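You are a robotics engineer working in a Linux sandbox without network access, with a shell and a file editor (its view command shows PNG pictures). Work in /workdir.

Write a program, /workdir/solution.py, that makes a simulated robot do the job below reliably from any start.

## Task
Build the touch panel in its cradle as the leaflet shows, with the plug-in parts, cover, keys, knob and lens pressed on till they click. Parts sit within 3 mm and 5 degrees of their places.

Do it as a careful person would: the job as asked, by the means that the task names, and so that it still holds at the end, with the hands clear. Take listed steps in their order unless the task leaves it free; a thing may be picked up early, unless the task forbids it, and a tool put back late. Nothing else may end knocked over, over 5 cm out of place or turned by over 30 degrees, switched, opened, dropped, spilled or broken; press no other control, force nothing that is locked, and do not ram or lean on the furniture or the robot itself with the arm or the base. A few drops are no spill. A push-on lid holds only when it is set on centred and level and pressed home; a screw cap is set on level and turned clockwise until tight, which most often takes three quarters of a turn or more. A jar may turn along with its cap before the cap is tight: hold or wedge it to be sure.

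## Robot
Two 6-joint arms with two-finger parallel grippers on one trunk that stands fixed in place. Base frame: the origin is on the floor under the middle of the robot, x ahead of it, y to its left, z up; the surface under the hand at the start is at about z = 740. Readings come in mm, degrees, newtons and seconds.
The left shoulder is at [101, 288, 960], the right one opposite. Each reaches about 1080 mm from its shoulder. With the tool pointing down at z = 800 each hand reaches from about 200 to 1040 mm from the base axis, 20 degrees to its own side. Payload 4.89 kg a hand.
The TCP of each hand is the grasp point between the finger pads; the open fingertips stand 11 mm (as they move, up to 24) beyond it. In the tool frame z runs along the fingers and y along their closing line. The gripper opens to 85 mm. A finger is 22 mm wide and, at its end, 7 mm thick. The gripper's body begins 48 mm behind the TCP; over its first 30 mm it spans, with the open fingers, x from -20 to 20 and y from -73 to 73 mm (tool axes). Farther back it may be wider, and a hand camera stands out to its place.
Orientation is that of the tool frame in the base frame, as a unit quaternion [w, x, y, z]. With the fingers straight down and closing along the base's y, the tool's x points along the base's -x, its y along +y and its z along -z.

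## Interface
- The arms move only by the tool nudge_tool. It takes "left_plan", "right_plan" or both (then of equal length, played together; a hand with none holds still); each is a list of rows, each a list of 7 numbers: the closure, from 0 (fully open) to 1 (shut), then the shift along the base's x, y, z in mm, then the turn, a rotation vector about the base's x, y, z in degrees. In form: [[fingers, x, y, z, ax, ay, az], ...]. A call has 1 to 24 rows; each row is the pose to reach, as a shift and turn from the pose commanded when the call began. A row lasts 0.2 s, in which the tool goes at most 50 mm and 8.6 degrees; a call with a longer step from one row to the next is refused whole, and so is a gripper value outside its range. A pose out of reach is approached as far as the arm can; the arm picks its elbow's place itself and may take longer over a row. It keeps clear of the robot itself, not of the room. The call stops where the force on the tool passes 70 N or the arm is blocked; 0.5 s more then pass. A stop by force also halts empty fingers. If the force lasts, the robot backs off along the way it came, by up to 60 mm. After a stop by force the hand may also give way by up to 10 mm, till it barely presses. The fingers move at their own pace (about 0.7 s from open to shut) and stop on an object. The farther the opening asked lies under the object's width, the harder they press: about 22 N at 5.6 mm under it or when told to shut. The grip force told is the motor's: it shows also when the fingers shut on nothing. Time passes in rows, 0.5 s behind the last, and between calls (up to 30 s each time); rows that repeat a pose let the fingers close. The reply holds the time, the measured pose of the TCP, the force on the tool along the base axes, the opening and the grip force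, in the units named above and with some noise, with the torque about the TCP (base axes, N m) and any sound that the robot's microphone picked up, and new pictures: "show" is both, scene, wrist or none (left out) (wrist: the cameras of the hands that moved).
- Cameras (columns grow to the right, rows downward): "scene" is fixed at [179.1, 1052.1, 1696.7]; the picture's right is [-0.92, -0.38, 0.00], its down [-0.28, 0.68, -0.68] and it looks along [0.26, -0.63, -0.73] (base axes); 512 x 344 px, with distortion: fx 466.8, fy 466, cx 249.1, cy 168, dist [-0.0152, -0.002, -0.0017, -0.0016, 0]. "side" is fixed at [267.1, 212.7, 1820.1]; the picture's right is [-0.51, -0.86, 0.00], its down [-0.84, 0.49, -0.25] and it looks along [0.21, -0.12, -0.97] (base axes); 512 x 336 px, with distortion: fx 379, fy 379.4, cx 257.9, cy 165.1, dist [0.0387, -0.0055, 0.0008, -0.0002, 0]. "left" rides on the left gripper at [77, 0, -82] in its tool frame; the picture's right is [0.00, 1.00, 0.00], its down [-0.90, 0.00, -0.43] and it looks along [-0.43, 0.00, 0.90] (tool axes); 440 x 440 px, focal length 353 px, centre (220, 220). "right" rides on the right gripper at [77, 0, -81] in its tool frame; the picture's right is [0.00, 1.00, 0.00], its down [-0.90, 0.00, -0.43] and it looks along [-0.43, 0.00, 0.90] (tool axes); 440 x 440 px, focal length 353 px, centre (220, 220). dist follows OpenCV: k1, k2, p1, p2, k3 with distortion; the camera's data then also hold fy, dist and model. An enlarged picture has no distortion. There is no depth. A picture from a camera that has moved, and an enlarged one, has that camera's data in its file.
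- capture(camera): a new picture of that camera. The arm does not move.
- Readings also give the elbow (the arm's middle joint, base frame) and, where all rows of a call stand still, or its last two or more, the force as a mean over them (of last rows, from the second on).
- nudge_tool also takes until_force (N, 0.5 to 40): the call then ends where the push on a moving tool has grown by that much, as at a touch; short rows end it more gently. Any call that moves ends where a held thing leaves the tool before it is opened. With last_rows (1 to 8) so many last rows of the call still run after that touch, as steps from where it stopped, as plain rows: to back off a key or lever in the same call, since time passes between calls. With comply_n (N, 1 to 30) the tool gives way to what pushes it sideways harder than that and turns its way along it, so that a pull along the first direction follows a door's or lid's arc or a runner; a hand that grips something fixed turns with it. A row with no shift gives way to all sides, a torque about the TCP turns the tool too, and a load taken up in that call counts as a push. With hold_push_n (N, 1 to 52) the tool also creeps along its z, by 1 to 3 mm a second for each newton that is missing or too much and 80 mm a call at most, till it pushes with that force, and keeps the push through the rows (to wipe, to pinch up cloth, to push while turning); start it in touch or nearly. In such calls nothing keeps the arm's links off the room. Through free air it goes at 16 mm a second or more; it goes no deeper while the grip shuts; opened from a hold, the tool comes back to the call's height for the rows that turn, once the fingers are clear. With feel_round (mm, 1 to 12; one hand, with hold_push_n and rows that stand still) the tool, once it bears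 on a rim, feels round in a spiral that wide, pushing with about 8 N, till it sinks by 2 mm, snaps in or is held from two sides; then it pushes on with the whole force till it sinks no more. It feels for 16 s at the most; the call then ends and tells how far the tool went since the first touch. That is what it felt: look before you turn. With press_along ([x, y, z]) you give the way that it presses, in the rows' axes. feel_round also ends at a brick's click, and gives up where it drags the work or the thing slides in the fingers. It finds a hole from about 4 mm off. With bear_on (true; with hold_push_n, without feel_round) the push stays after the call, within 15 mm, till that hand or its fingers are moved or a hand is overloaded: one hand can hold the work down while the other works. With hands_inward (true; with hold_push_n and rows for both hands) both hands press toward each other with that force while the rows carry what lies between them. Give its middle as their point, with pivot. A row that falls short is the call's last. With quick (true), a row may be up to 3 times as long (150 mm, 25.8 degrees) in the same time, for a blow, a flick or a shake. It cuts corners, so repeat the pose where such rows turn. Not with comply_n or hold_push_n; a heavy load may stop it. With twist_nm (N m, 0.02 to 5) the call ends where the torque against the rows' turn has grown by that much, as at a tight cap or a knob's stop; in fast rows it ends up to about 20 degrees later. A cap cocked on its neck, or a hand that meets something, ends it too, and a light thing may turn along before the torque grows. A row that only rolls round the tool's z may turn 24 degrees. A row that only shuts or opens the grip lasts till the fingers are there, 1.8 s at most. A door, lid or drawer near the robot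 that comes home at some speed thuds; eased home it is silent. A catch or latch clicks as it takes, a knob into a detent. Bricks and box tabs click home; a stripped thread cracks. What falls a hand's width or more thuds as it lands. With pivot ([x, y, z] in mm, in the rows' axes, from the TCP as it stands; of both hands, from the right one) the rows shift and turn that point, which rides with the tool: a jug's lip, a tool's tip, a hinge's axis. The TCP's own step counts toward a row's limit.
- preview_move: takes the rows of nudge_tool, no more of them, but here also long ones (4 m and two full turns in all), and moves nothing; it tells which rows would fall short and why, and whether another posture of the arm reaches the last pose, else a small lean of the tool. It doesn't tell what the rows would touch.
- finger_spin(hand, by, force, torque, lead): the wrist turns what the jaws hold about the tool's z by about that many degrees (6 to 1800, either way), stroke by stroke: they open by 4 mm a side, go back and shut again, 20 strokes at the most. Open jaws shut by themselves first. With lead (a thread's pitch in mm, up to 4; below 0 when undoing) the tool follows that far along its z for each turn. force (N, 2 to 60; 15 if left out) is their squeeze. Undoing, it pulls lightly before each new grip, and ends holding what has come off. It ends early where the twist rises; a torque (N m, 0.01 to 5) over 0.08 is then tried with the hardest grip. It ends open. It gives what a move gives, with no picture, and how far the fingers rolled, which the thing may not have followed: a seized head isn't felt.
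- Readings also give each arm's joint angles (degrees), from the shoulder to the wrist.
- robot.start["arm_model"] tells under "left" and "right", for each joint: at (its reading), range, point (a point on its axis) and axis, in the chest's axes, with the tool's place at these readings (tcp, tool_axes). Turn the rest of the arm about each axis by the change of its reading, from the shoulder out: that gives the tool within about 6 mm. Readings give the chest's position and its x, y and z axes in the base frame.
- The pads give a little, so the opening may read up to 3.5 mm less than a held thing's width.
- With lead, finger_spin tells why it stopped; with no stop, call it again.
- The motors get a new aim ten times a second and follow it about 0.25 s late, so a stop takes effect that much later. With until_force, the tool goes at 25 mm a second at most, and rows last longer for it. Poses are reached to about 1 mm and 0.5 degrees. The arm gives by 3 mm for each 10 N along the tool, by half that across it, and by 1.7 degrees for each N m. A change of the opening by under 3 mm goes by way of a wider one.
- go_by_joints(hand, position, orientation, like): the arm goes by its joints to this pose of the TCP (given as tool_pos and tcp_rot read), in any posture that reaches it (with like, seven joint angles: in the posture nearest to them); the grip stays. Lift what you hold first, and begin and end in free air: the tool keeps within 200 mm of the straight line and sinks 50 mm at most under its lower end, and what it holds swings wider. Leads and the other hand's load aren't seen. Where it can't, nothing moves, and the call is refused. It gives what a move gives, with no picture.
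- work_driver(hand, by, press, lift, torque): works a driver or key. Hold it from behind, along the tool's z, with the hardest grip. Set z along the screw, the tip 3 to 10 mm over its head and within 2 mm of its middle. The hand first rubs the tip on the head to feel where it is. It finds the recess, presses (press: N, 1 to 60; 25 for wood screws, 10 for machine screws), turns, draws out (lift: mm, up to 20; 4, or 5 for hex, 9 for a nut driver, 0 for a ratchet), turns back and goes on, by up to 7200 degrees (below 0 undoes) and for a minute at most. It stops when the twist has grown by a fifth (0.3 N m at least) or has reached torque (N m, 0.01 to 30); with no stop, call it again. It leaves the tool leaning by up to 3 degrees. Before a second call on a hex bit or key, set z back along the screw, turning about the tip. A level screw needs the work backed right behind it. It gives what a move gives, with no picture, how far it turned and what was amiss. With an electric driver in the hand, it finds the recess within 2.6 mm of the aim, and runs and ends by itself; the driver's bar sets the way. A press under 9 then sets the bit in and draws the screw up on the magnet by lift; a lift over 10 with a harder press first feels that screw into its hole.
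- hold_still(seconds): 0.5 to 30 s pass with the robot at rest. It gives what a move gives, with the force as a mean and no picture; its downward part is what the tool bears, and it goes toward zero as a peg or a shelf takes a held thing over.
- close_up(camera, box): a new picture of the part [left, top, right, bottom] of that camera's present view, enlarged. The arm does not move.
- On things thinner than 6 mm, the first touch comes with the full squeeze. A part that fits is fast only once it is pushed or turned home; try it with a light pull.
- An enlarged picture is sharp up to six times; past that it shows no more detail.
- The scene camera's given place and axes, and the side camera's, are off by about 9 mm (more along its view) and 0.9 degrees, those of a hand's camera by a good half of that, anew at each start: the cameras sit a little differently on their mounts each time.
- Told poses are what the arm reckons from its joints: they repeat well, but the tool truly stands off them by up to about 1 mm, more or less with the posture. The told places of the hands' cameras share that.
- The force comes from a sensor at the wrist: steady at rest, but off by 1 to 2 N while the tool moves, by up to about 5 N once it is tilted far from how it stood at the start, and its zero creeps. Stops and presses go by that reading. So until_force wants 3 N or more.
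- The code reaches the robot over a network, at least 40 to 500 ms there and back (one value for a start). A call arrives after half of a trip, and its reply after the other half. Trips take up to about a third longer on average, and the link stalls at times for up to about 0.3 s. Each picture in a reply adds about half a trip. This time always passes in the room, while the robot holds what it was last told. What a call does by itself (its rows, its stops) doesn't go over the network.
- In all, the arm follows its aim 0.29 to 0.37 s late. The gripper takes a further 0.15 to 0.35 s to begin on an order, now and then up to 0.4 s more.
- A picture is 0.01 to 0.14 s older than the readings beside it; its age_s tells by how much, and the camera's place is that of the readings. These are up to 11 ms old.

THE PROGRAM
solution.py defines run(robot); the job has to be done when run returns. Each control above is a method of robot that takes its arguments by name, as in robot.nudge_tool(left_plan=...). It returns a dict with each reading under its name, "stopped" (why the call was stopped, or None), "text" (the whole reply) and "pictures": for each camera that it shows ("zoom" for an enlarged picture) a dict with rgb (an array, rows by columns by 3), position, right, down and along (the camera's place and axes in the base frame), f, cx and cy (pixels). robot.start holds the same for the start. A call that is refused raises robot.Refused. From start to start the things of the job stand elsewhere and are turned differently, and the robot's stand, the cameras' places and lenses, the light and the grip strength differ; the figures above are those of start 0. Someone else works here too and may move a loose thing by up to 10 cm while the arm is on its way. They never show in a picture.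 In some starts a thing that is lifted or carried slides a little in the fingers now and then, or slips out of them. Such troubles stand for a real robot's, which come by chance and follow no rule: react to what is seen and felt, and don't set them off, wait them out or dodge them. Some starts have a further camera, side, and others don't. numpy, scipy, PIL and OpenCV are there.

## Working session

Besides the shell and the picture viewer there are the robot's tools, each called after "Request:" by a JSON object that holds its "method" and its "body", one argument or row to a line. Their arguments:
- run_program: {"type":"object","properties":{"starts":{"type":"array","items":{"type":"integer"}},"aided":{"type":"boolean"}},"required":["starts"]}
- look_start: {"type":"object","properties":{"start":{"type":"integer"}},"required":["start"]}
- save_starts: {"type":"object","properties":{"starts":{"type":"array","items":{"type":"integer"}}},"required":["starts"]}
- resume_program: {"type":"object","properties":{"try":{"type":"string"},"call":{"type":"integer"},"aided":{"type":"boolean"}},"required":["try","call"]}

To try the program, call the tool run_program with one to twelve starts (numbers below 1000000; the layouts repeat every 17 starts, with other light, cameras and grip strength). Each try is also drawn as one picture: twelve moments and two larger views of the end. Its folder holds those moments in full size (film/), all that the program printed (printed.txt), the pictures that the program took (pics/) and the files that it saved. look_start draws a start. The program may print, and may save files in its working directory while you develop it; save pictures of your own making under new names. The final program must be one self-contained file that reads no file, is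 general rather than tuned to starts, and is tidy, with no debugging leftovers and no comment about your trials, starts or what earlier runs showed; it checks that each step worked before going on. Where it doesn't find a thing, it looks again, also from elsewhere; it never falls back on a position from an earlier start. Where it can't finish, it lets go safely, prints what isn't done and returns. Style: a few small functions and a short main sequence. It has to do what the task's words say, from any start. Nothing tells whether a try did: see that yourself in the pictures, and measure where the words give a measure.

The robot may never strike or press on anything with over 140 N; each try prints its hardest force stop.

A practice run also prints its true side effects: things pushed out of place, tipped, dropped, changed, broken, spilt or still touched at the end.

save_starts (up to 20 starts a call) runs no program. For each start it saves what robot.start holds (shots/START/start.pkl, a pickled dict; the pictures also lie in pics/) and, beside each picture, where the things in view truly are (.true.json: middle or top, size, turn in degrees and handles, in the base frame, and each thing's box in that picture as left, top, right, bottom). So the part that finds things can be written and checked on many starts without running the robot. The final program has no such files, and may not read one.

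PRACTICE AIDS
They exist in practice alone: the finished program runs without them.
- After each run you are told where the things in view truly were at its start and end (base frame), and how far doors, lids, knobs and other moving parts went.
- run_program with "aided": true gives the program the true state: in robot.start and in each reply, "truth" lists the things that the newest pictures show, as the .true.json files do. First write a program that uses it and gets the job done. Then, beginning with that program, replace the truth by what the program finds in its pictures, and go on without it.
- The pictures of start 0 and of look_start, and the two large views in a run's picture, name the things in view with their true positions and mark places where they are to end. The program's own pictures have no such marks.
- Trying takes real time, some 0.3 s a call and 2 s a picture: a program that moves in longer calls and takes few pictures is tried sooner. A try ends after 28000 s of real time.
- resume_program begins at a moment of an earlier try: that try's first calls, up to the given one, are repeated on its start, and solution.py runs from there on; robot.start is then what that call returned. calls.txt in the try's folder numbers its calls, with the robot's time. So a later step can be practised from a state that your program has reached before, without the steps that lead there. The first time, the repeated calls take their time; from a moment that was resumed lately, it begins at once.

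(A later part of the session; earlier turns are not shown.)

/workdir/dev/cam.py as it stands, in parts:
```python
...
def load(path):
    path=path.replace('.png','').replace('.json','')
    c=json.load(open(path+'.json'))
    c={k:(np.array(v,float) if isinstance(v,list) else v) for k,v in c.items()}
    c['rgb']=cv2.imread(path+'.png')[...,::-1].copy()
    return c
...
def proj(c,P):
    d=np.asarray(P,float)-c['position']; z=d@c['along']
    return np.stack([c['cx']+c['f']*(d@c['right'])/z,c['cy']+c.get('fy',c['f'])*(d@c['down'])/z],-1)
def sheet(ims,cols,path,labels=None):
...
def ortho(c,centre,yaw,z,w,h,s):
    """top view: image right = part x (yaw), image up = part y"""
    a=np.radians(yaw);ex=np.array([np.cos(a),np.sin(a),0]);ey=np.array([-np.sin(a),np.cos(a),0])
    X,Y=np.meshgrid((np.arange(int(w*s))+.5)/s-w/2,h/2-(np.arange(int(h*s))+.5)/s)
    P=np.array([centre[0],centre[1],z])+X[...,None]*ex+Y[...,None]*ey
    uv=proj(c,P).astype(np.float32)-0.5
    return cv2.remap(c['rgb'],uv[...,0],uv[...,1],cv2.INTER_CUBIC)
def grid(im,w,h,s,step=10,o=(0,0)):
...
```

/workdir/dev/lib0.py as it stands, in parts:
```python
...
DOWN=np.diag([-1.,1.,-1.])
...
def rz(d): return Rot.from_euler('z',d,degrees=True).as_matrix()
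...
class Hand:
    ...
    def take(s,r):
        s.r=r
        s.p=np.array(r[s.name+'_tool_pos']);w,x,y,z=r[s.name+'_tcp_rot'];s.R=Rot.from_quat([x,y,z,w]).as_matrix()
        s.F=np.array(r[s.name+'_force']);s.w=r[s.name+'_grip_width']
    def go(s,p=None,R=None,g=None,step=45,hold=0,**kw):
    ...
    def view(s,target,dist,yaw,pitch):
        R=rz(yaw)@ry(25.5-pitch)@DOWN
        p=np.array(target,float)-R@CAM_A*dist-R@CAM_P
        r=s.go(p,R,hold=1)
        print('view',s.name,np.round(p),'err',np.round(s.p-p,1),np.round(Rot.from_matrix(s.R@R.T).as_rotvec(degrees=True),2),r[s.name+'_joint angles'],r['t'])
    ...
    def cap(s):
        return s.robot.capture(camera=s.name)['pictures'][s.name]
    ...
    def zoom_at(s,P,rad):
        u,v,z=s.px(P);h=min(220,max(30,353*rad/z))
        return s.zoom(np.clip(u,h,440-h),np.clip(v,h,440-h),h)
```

View /workdir/view/a.png

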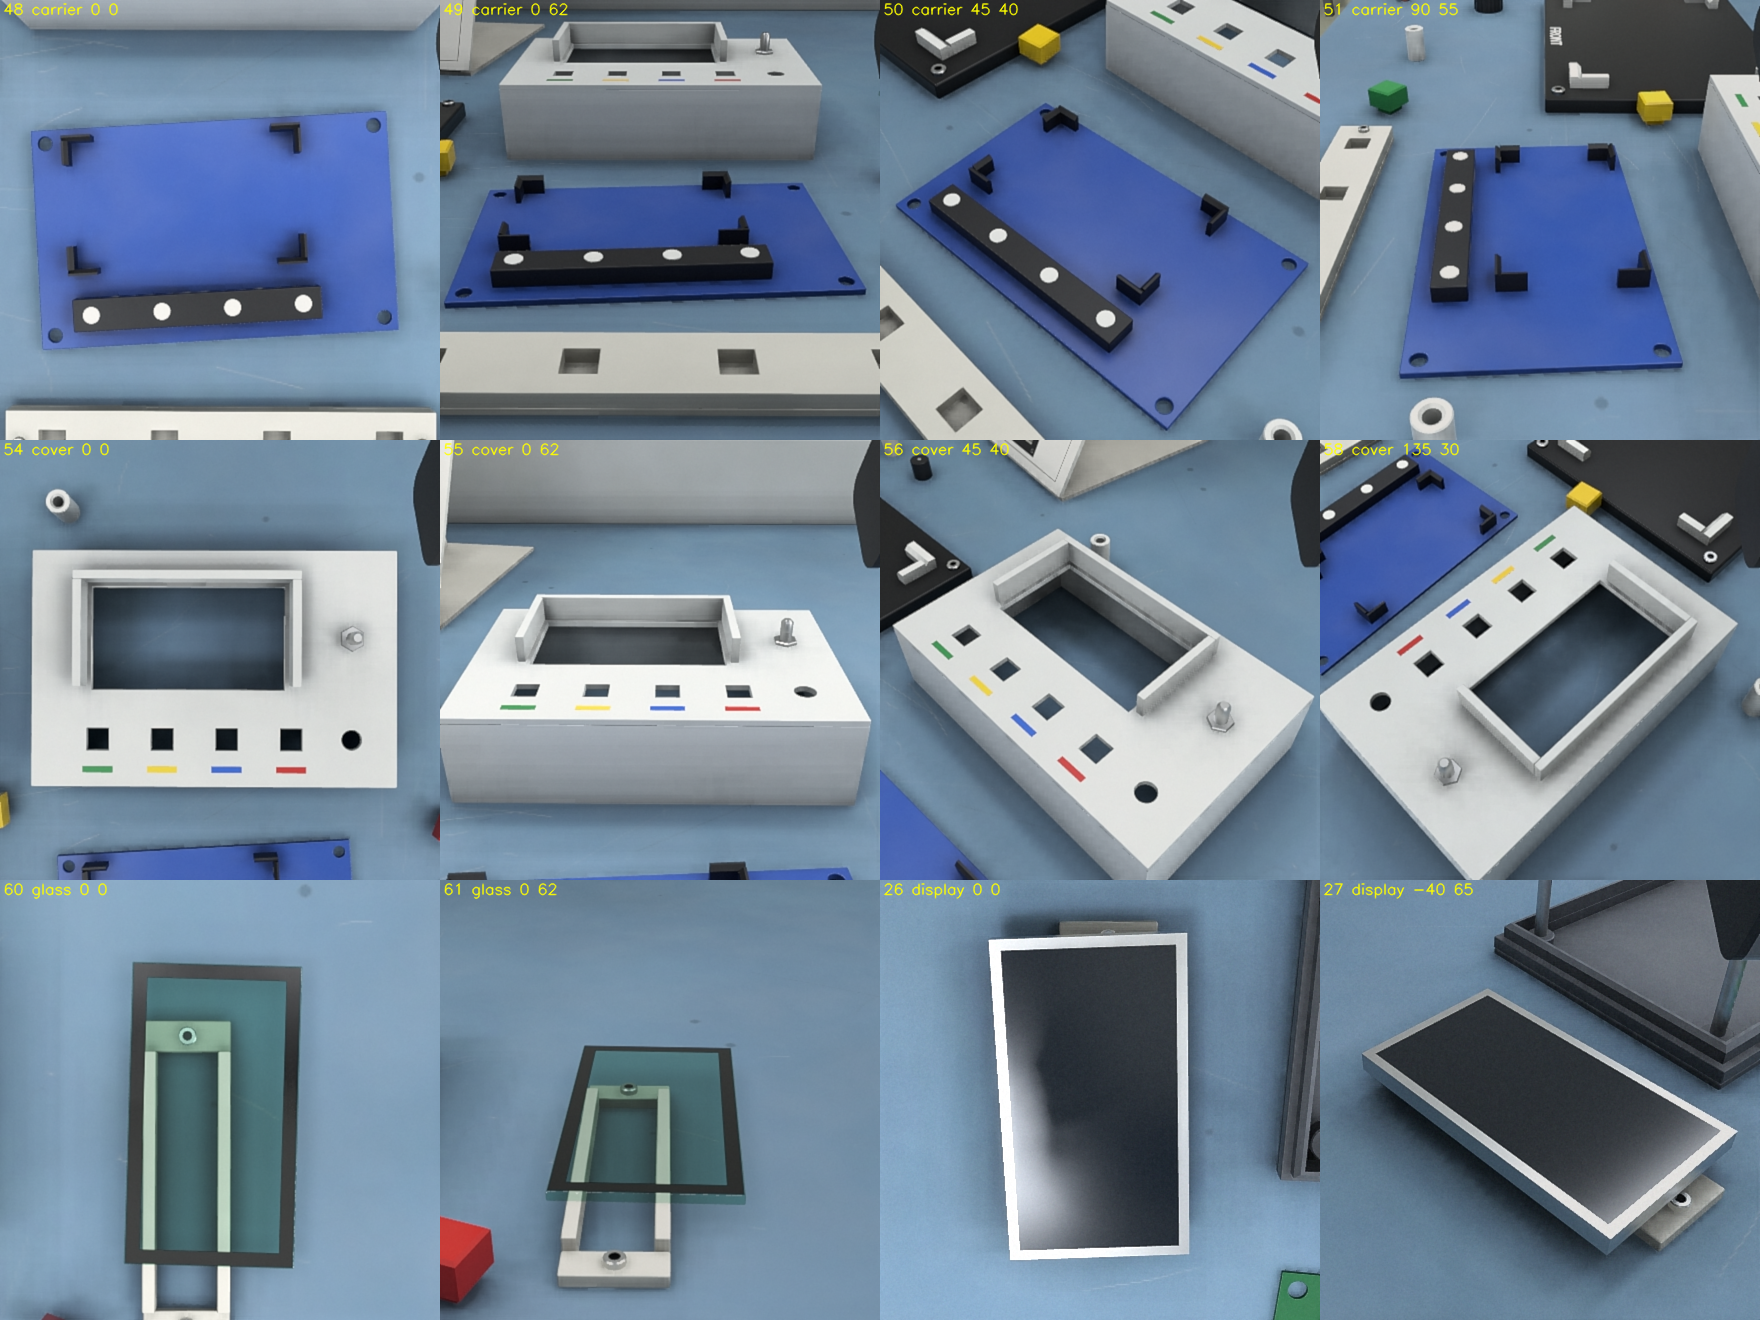

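View /workdir/view/b.png

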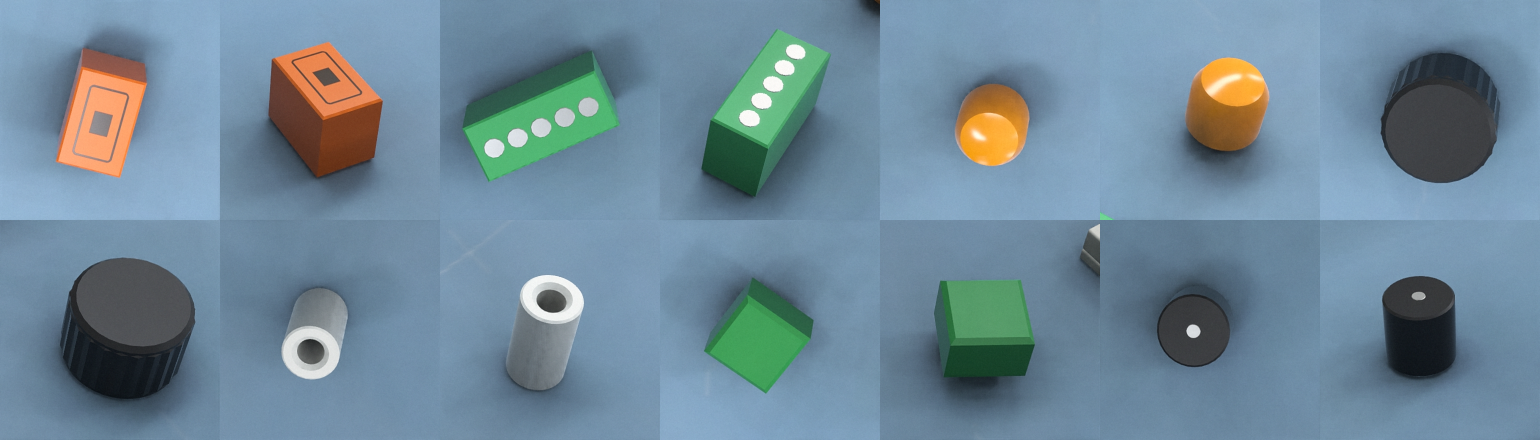

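```bash
cd /workdir/dev && cat > ba0.py <<'E'
from cam import *
import pickle
from scipy.optimize import least_squares
from scipy.spatial.transform import Rotation as Rot
V=pickle.load(open('views7.pkl','rb'))
def corr(c,d):
    c=dict(c);R=np.stack([c['right'],c['down'],c['along']],1)
    c['position']=c['position']+R@d[:3];R=R@Rot.from_rotvec(d[3:],degrees=True).as_matrix()
    c['right'],c['down'],c['along']=R.T;return c
def bolt(c,P,r):
    im=ortho(c,P,-90,P[2],2*r,2*r,8).astype(np.float32).mean(2)
    y,x=np.mgrid[-48:49,-48:49]/8.;q=np.hypot(x,y)
    t=((q>2.1)&(q<3.6)).astype(np.float32);t=cv2.GaussianBlur(t,(0,0),2)
    m=cv2.matchTemplate(im,t,cv2.TM_CCOEFF_NORMED);_,s,_,(u,v)=cv2.minMaxLoc(m)
    X=(u+48.5)/8-r;Y=r-(v+48.5)/8
    return proj(c,P+np.array([Y,-X,0])),s
D={}
for hand in('left','right'):
    cs=[c for c in V if c['name']=='cradle' and c['hand']==hand]
    P=np.array([[562+a*71,102+b*101,753.] for a in(-1,1) for b in(-1,1)]);d=np.zeros(6)
    for it,r in enumerate((18,9,8)):
        obs=[]
        for c in cs:
            for k in range(4):
                uv,s=bolt(corr(c,d),P[k],r)
                if s>.72 and 8<uv.min() and uv.max()<432: obs.append((c,k,uv))
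        f=lambda x:np.concatenate([proj(corr(c,x[:6]),x[6+3*k:9+3*k])-uv for c,k,uv in obs]+[x[:3]/50])
        o=least_squares(f,np.r_[d,P.ravel()],loss='soft_l1',f_scale=.3);d=o.x[:6];P=o.x[6:].reshape(4,3)
        print(hand,len(obs),np.round(d,2),np.std(o.fun).round(2))
    print(P.round(2),P.mean(0));D[hand]=d
pickle.dump([corr(c,D[c['hand']]) for c in V],open('views7c.pkl','wb'))
E
python3 ba0.py; python3 -c "
from cam import *
import pickle
V=pickle.load(open('views7c.pkl','rb'))
def G(i,P,yaw,z,w=220,h=160,s=4): return grid(ortho(V[i],P,yaw,z,w,h,s),w,h,s)
sheet([G(0,(562,102),-90,752),G(8,(615,361),-93,752,176,120,5),G(17,(474,373),84,742,176,120,5),G(48,(476,-132),-87,742,176,120,5),G(54,(620,-135),-90,783,176,120,5),G(60,(612,-308),-1,751,176,120,5)],2,'../view/a.png')"
```

```text
left 21 [-0.85  1.03 -6.39  0.04 -0.11  0.49] 0.24
left 21 [-0.82  0.89 -6.33  0.   -0.11  0.56] 0.24
left 21 [-1.16  1.18 -6.36  0.06 -0.04  0.36] 0.23
[[486.93  -1.83 753.26]
 [487.4  204.65 753.36]
 [631.35  -2.14 753.29]
 [631.94 204.26 753.35]] [559.40660913 101.23655844 753.31591427]
right 21 [-2.73  3.05 -7.75 -0.32  0.11  0.07] 0.18
right 21 [-2.78  3.1  -6.97 -0.31  0.12  0.1 ] 0.18
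right 21 [-2.84  3.07 -7.13 -0.31  0.13  0.06] 0.19
[[486.48  -1.89 751.8 ]
 [488.1  203.19 751.88]
 [630.05  -3.13 751.82]
 [631.58 202.02 751.93]] [559.05476846 100.04942686 751.85592591]
```

View /workdir/view/a.png

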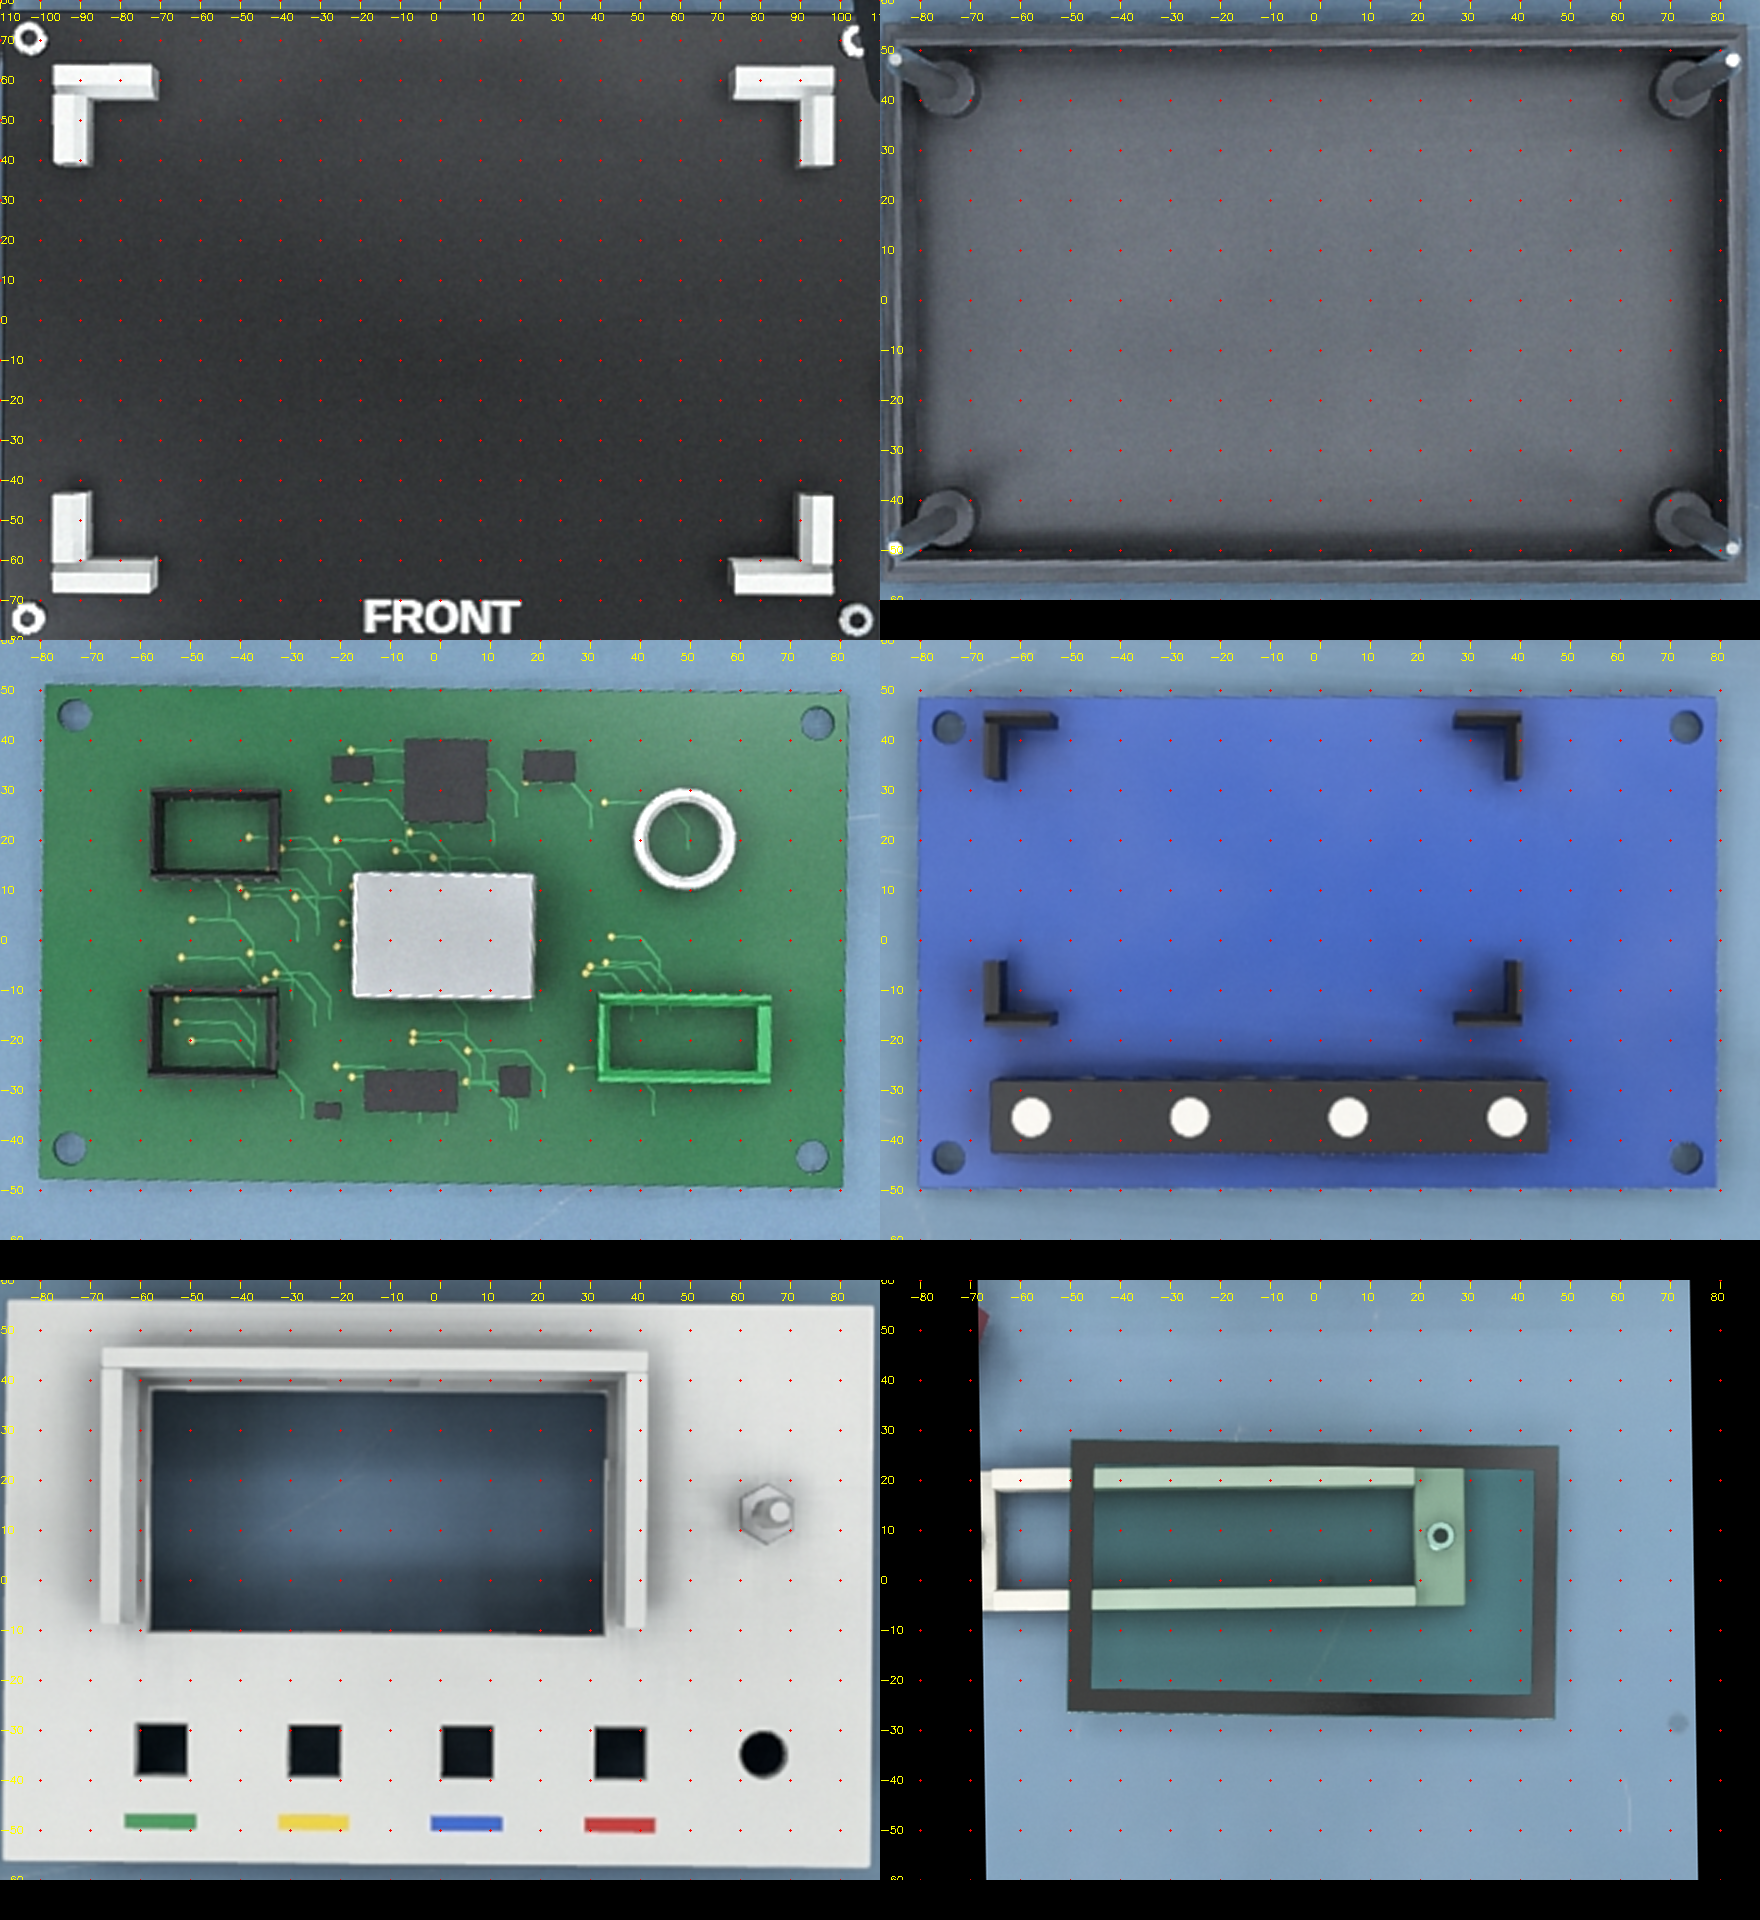

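```bash
cd /workdir && cat dev/lib0.py > solution.py; cat >> solution.py <<'E'
def run(robot):
    L=Hand(robot,'left');R=Hand(robot,'right')
    out=[]
    def rec(H,name,c,**k):
        c.update(name=name,hand=H.name,tp=H.p,tR=H.R,lp=L.p,lR=L.R,w=L.w,**k);out.append(c)
    L.go((560,160,930),rz(90)@DOWN,hold=1)
    R.go((450,-150,1000),rz(90)@DOWN)
    L.go((560,160,930),DOWN,hold=1)
    R.view((560,160,975),330,90,80)
    rec(R,'side',R.zoom_at((540,160,990),110))
    L.go((560,160,930),rz(-90)@DOWN,hold=1)
    for g in (0,.25,.5,.7,.85,1):
        L.go(g=g,hold=3);print('g',g,L.w,L.r['left_gripper_force'],L.r['t'])
        rec(R,'front',R.zoom_at((560,160,975),85))
        rec(L,'self',L.cap())
    R.go((450,-250,1000),DOWN)
    L.go((400,620,900),DOWN,g=0)
    print('settle',L.p-L.cp)
    for k in range(3):
        L.take(robot.hold_still(seconds=.5));print('settle',L.p-L.cp,L.r['left_mean force'])
    for d in ((.3,0,0),(.3,0,0),(0,.3,0),(-.3,0,0),(-1,0,0),(0,-1,0),(0,0,-40),(30,0,0),(-30,0,0)):
        L.go(L.cp+d);a=L.p-L.cp;L.take(robot.hold_still(seconds=.5));print('small',d,a.round(1),(L.p-L.cp).round(1))
    for g in (0,.25,.5,.7,.85,1):
        L.go((400,620,772),g=g,hold=3)
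        r=L.go((400,620,745),step=1.5,until_force=4)
        if g==0: print(r['text'])
        print('touch',g,L.w,L.p,L.F)
        L.take(robot.hold_still(seconds=.5));print('   ',L.p,L.r['left_mean force'])
        L.go((400,620,772));print('   back',L.p-L.cp);L.cp=L.p.copy()
    L.go((400,620,767))
    r=robot.nudge_tool(left_plan=[[1,0,0,0,0,0,0]]*10,hold_push_n=20);print(r['text']);L.take(r)
    L.take(robot.hold_still(seconds=.5));print('   ',L.p,L.r['left_mean force'])
    L.cp=L.p.copy();L.go(L.cp+(0,0,30));print('   back',L.p-L.cp);L.cp=L.p.copy()
    print(robot.preview_move(left_plan=[[1,0,0,100,0,0,0],[1,700,0,100,0,0,0]]))
    print(robot.preview_move(left_plan=[[1,0,0,100,0,0,0],[1,0,0,100,0,0,-170]]))
    print(robot.preview_move(left_plan=[[1,0,0,100,0,0,0],[1,50,-820,200,0,0,0]]))
    print(robot.preview_move(left_plan=[[1,0,0,100,0,0,0],[1,-200,-200,100,0,0,0]]))
    print(robot.preview_move(left_plan=[[1,0,0,100,0,0,0]]))
    pickle.dump(out,open('views.pkl','wb'))
E
```

```text
(no output)
```

Request:
{"method": "run_program", "body": {
  "starts": [7]
}}

```text
start 7: the program ran to its end; ended at 119 s after 80 calls; force stops 1, the hardest at 70 N; side effects: none; picture: runs/005_start7/film.png
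truly, at the start (base frame, mm): back shell middle [615.0, 361.0, 761.0], turned -93.0 degrees; circuit board middle [474.0, 373.0, 747.0], turned 84.0 degrees; spacer middle [392.0, 80.0, 751.0], turned 139.0 degrees; spacer middle [683.0, 160.0, 751.0], turned -88.0 degrees; spacer middle [450.0, -244.0, 751.0], turned -100.0 degrees; spacer middle [704.0, -56.0, 751.0], turned -129.0 degrees; display carrier middle [476.0, -132.0, 746.0], turned -87.0 degrees; display module middle [591.0, 505.0, 751.0], turned 1.0 degrees; cover glass middle [612.0, -308.0, 749.0], turned -1.0 degrees; relay middle [443.0, 530.0, 748.0], turned 165.0 degrees; relay middle [582.0, 236.0, 748.0], turned -9.0 degrees; terminal block middle [344.0, 272.0, 748.0], turned 114.0 degrees; buzzer middle [681.0, 114.0, 747.0], turned -33.0 degrees; front cover middle [620.0, -135.0, 768.0], turned -90.0 degrees; green key cap middle [390.0, -6.0, 748.0], turned -31.0 degrees; yellow key cap middle [545.0, -18.0, 748.0], turned -83.0 degrees
truly, at the end (base frame, mm): back shell middle [615.0, 361.0, 761.0], turned -93.0 degrees; circuit board middle [474.0, 373.0, 747.0], turned 84.0 degrees; spacer middle [392.0, 80.0, 751.0], turned 139.0 degrees; spacer middle [683.0, 160.0, 751.0], turned -88.0 degrees; spacer middle [450.0, -244.0, 751.0], turned -100.0 degrees; spacer middle [704.0, -56.0, 751.0], turned -129.0 degrees; display carrier middle [476.0, -132.0, 746.0], turned -87.0 degrees; display module middle [591.0, 505.0, 751.0], turned 1.0 degrees; cover glass middle [612.0, -308.0, 749.0], turned -1.0 degrees; relay middle [443.0, 530.0, 748.0], turned 165.0 degrees; relay middle [582.0, 236.0, 748.0], turned -9.0 degrees; terminal block middle [344.0, 272.0, 748.0], turned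 114.0 degrees; buzzer middle [681.0, 114.0, 747.0], turned -33.0 degrees; front cover middle [620.0, -135.0, 768.0], turned -90.0 degrees; green key cap middle [390.0, -6.0, 748.0], turned -31.0 degrees; yellow key cap middle [545.0, -18.0, 748.0], turned -83.0 degrees
h: 85.1
right_gripper_force: 0.0
right_joint angles: [5.1, -8.6, 0.0, 119.2, 110.6, 89.9, 5.2]
right_elbow: [-3.9, -418.9, 1380.1]
left joints allow a turn about the tool's z of: [120.0, -220.0]
chest position: [-0.2, 0.1, 959.9]
chest axes: [[1.0, 0.0, 0.0], [0.0, 1.0, 0.0001], [0.0, -0.0001, 1.0]]
stops so far: 1, the hardest at 70 N
stopped in row 3 (left hand): the force on the tool passed its limit at 70 N (the readings are from after the stop); the commanded pose is now the measured one
    [400.2 620.2 763.8] [-1.2, -0.07, 3.2]
   back [-0.4 -0.1 -0.2]
{'stopped': None, 'text': 'left hand would fall short: row 2 (row 2: joint 3 at its end (1 is at the shoulder); short by 154.0 mm and 0.0 degrees; no clear posture reaches the last pose from here)', 'left hand would fall short': 'row 2 (row 2: joint 3 at its end (1 is at the shoulder); short by 154.0 mm and 0.0 degrees; no clear posture reaches the last pose from here)', 'pictures': {}}
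{'stopped': None, 'text': 'left hand would fall short: row 2 (row 2: joint 6 at its end (1 is at the shoulder); short by 2.0 mm and 45.0 degrees; another posture of the arm reaches the last pose)', 'left hand would fall short': 'row 2 (row 2: joint 6 at its end (1 is at the shoulder); short by 2.0 mm and 45.0 degrees; another posture of the arm reaches the last pose)', 'pictures': {}}
{'stopped': None, 'text': 'left hand would fall short: row 2 (row 2: the arm would meet the other arm; short by 32.0 mm and 0.0 degrees; no clear posture reaches the last pose from here; it does with the tool turned by [-15.0, 0.0, 0.0] degrees about the base axes)', 'left hand would fall short': 'row 2 (row 2: the arm would meet the other arm; short by 32.0 mm and 0.0 degrees; no clear posture reaches the last pose from here; it does with the tool turned by [-15.0, 0.0, 0.0] degrees about the base axes)', 'pictures': {}}
{'stopped': None, 'text': "left hand would fall short: row 2 (row 2: the arm would meet the robot's body; short by 72.0 mm and 0.0 degrees; no clear posture reaches the last pose from here; it does with the tool turned by [0.0, 30.0, 0.0] degrees about the base axes)", 'left hand would fall short': "row 2 (row 2: the arm would meet the robot's body; short by 72.0 mm and 0.0 degrees; no clear posture reaches the last pose from here; it does with the tool turned by [0.0, 30.0, 0.0] degrees about the base axes)", 'pictures': {}}
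{'stopped': None, 'text': 'every row is in reach', 'every row is in reach': '', 'pictures': {}}
```

```bash
cd /workdir/dev && grep -v '^right_\|^chest\|elbow' ../runs/005*/printed.txt | cut -c1-600; cp ../runs/005*/views.pkl grip7.pkl; python3 -c "
from cam import *
import pickle
V=pickle.load(open('grip7.pkl','rb'))
def plane(c,ex,w,h,s,o):
    X,Y=np.meshgrid((np.arange(int(w*s))+.5)/s-w/2,h/2-(np.arange(int(h*s))+.5)/s)
    P=c['lp']+(X[...,None]+o[0])*ex+(Y[...,None]+o[1])*np.array([0,0,1.])
    uv=proj(c,P).astype(np.float32)-0.5
    return grid(cv2.remap((255*(c['rgb']/255.)**.6).astype(np.uint8),uv[...,0],uv[...,1],cv2.INTER_CUBIC),w,h,s,10,o)
ims=[plane(V[0],V[0]['lR'][:,0],180,160,2.6,(30,50))]+[plane(c,c['lR'][:,1],180,160,2.6,(0,50)) for c in [V[i] for i in (3,7,11)]]+[V[i]['rgb'] for i in (4,8,10,12)]
sheet(ims,4,'../view/a.png')"
```

```text
view right [ 560.  -54. 1047.] err [ 0.1  0.1 -0.1] [ 0.04 -0.18 -0.  ] [4.0, 10.0, 0.0, 110.8, 126.6, 35.7, -83.1] 12.4
g 0 85.1 0.1 18.0
g 0.25 64.4 0.0 21.0
g 0.5 42.2 0.0 24.2
g 0.7 25.1 0.0 27.4
g 0.85 12.5 0.0 30.5
g 1 0.0 20.3 33.6
settle [-0.4 -0.6 -0.2]
settle [-0.2 -0.2  0. ] [-0.58, -0.08, -0.14]
settle [-0.2 -0.2  0.1] [-0.46, -0.06, -0.13]
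settle [-0.2 -0.2  0.1] [-0.35, -0.15, -0.15]
small (0.3, 0, 0) [-0.5 -0.2  0.1] [-0.5 -0.2  0.1]
small (0.3, 0, 0) [ 0.3 -0.4  0.3] [ 0.3 -0.4  0.3]
small (0, 0.3, 0) [ 0.3 -0.7  0.3] [ 0.3 -0.7  0.3]
small (-0.3, 0, 0) [-0.4 -0.5  0.2] [-0.3 -0.6  0.2]
small (-1, 0, 0) [-0.3 -0.4  0.4] [-0.3 -0.4  0.3]
small (0, -1, 0) [-0.4 -0.4  0.2] [-0.4 -0.4  0.2]
small (0, 0, -40) [-0.2 -0.1  0. ] [-0.3 -0.2  0. ]
small (30, 0, 0) [ 0.3 -0.6  0.1] [ 0.  -0.5  0.1]
small (-30, 0, 0) [-0.2 -0.8  0. ] [ 0.1 -0.8  0. ]
STOP stopped in row 17 (left hand): the force on the tool changed by as much as was asked; the commanded pose now lies on the row's line, as far along as the tool got
t: 74.0
left_tool_pos: [400.2, 619.7, 750.8]
left_tcp_rot: [-0.001, 0.002, 1.0, 0.001]
left_force: [-0.7, 0.5, 1.4]
left_torque: [-0.05, -0.11, 0.01]
left_grip_width: 85.1
left_gripper_force: 0.1
left_joint angles: [-50.2, 19.0, 0.0, 141.2, 160.2, 90.1, -50.4]
left joints allow a turn about the tool's z of: [120.0, -220.0]
stopped in row 17 (left hand): the force on the tool changed by as much as was asked; the commanded pose now lies on the row's line, as far along as the tool got
touch 0 85.1 [400.2 619.7 750.8] [-0.7  0.5  1.4]
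    [400.2 619.7 750.9] [-0.46, 0.37, 1.05]
   back [-0.7  0.2 -0.3]
STOP stopped in row 12 (left hand): the force on the tool changed by as much as was asked; the commanded pose now lies on the row's line, as far along as the tool got
touch 0.25 64.0 [400.5 620.  757.8] [-0.4  0.7  0.9]
    [400.5 619.9 757.9] [-0.19, 0.39, 0.36]
   back [-0.6  0.1  0.2]
STOP stopped in row 9 (left hand): the force on the tool changed by as much as was asked; the commanded pose now lies on the row's line, as far along as the tool got
touch 0.5 43.2 [400.9 620.3 762.2] [-0.2  0.5  0.7]
    [400.9 620.2 762.2] [-0.22, 0.31, 0.33]
   back [-0.6 -0.8 -0.4]
STOP stopped in row 8 (left hand): the force on the tool changed by as much as was asked; the commanded pose now lies on the row's line, as far along as the tool got
touch 0.7 25.1 [400.  620.2 764. ] [-0.2  0.3  0.6]
    [400.  620.2 764. ] [-0.27, 0.42, 0.34]
   back [0.  0.1 0. ]
STOP stopped in row 7 (left hand): the force on the tool changed by as much as was asked; the commanded pose now lies on the row's line, as far along as the tool got
touch 0.85 13.2 [400.3 620.3 764.3] [-0.4  0.1  0.5]
    [400.3 620.3 764.3] [-0.36, 0.34, 0.25]
   back [ 0.1 -0.9 -0.1]
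STOP stopped in row 8 (left hand): the force on the tool changed by as much as was asked; the commanded pose now lies on the row's line, as far along as the tool got
touch 1 0.0 [399.9 620.8 763.9] [-0.6  0.3  0.5]
    [399.9 620.8 763.9] [-0.44, 0.24, 0.64]
   back [-0.1 -0.5  0.2]
t: 115.2
left_tool_pos: [400.2, 620.2, 763.8]
left_tcp_rot: [-0.001, 0.002, 1.0, 0.001]
left_force: [-1.0, 0.0, 3.0]
left_mean force: [-0.94, -0.84, 5.74]
left_torque: [-0.04, -0.08, 0.02]
left_grip_width: 0.0
left_gripper_force: 21.3
left_joint angles: [-50.3, 16.5, 0.0, 140.9, 157.4, 90.1, -50.4]
left joints allow a turn about the tool's z of: [120.0, -220.0]
stops so far: 1, the hardest at 70 N
stopped in row 3 (left hand): the force on the tool passed its limit at 70 N (the readings are from after the stop); the commanded pose is now the measured one
    [400.2 620.2 763.8] [-1.2, -0.07, 3.2]
   back [-0.4 -0.1 -0.2]
{'stopped': None, 'text': 'left hand would fall short: row 2 (row 2: joint 3 at its end (1 is at the shoulder); short by 154.0 mm and 0.0 degrees; no clear posture reaches the last pose from here)', 'left hand would fall short': 'row 2 (row 2: joint 3 at its end (1 is at the shoulder); short by 154.0 mm and 0.0 degrees; no clear posture reaches the last pose from here)', 'pictures': {}}
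{'stopped': None, 'text': 'left hand would fall short: row 2 (row 2: joint 6 at its end (1 is at the shoulder); short by 2.0 mm and 45.0 degrees; another posture of the arm reaches the last pose)', 'left hand would fall short': 'row 2 (row 2: joint 6 at its end (1 is at the shoulder); short by 2.0 mm and 45.0 degrees; another posture of the arm reaches the last pose)', 'pictures': {}}
{'stopped': None, 'text': 'left hand would fall short: row 2 (row 2: the arm would meet the other arm; short by 32.0 mm and 0.0 degrees; no clear posture reaches the last pose from here; it does with the tool turned by [-15.0, 0.0, 0.0] degrees about the base axes)', 'left hand would fall short': 'row 2 (row 2: the arm would meet the other arm; short by 32.0 mm and 0.0 degrees; no clear posture reaches the last pose from here; it does with the tool turned by [-15.0, 0.0, 0.0] degrees about the base axes)', 'pictures': {}}
{'stopped': None, 'text': "left hand would fall short: row 2 (row 2: the arm would meet the robot's body; short by 72.0 mm and 0.0 degrees; no clear posture reaches the last pose from here; it does with the tool turned by [0.0, 30.0, 0.0] degrees about the base axes)", 'left hand would fall short': "row 2 (row 2: the arm would meet the robot's body; short by 72.0 mm and 0.0 degrees; no clear posture reaches the last pose from here; it does with the tool turned by [0.0, 30.0, 0.0] degrees about the base axes)", 'pictures': {}}
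{'stopped': None, 'text': 'every row is in reach', 'every row is in reach': '', 'pictures': {}}
```

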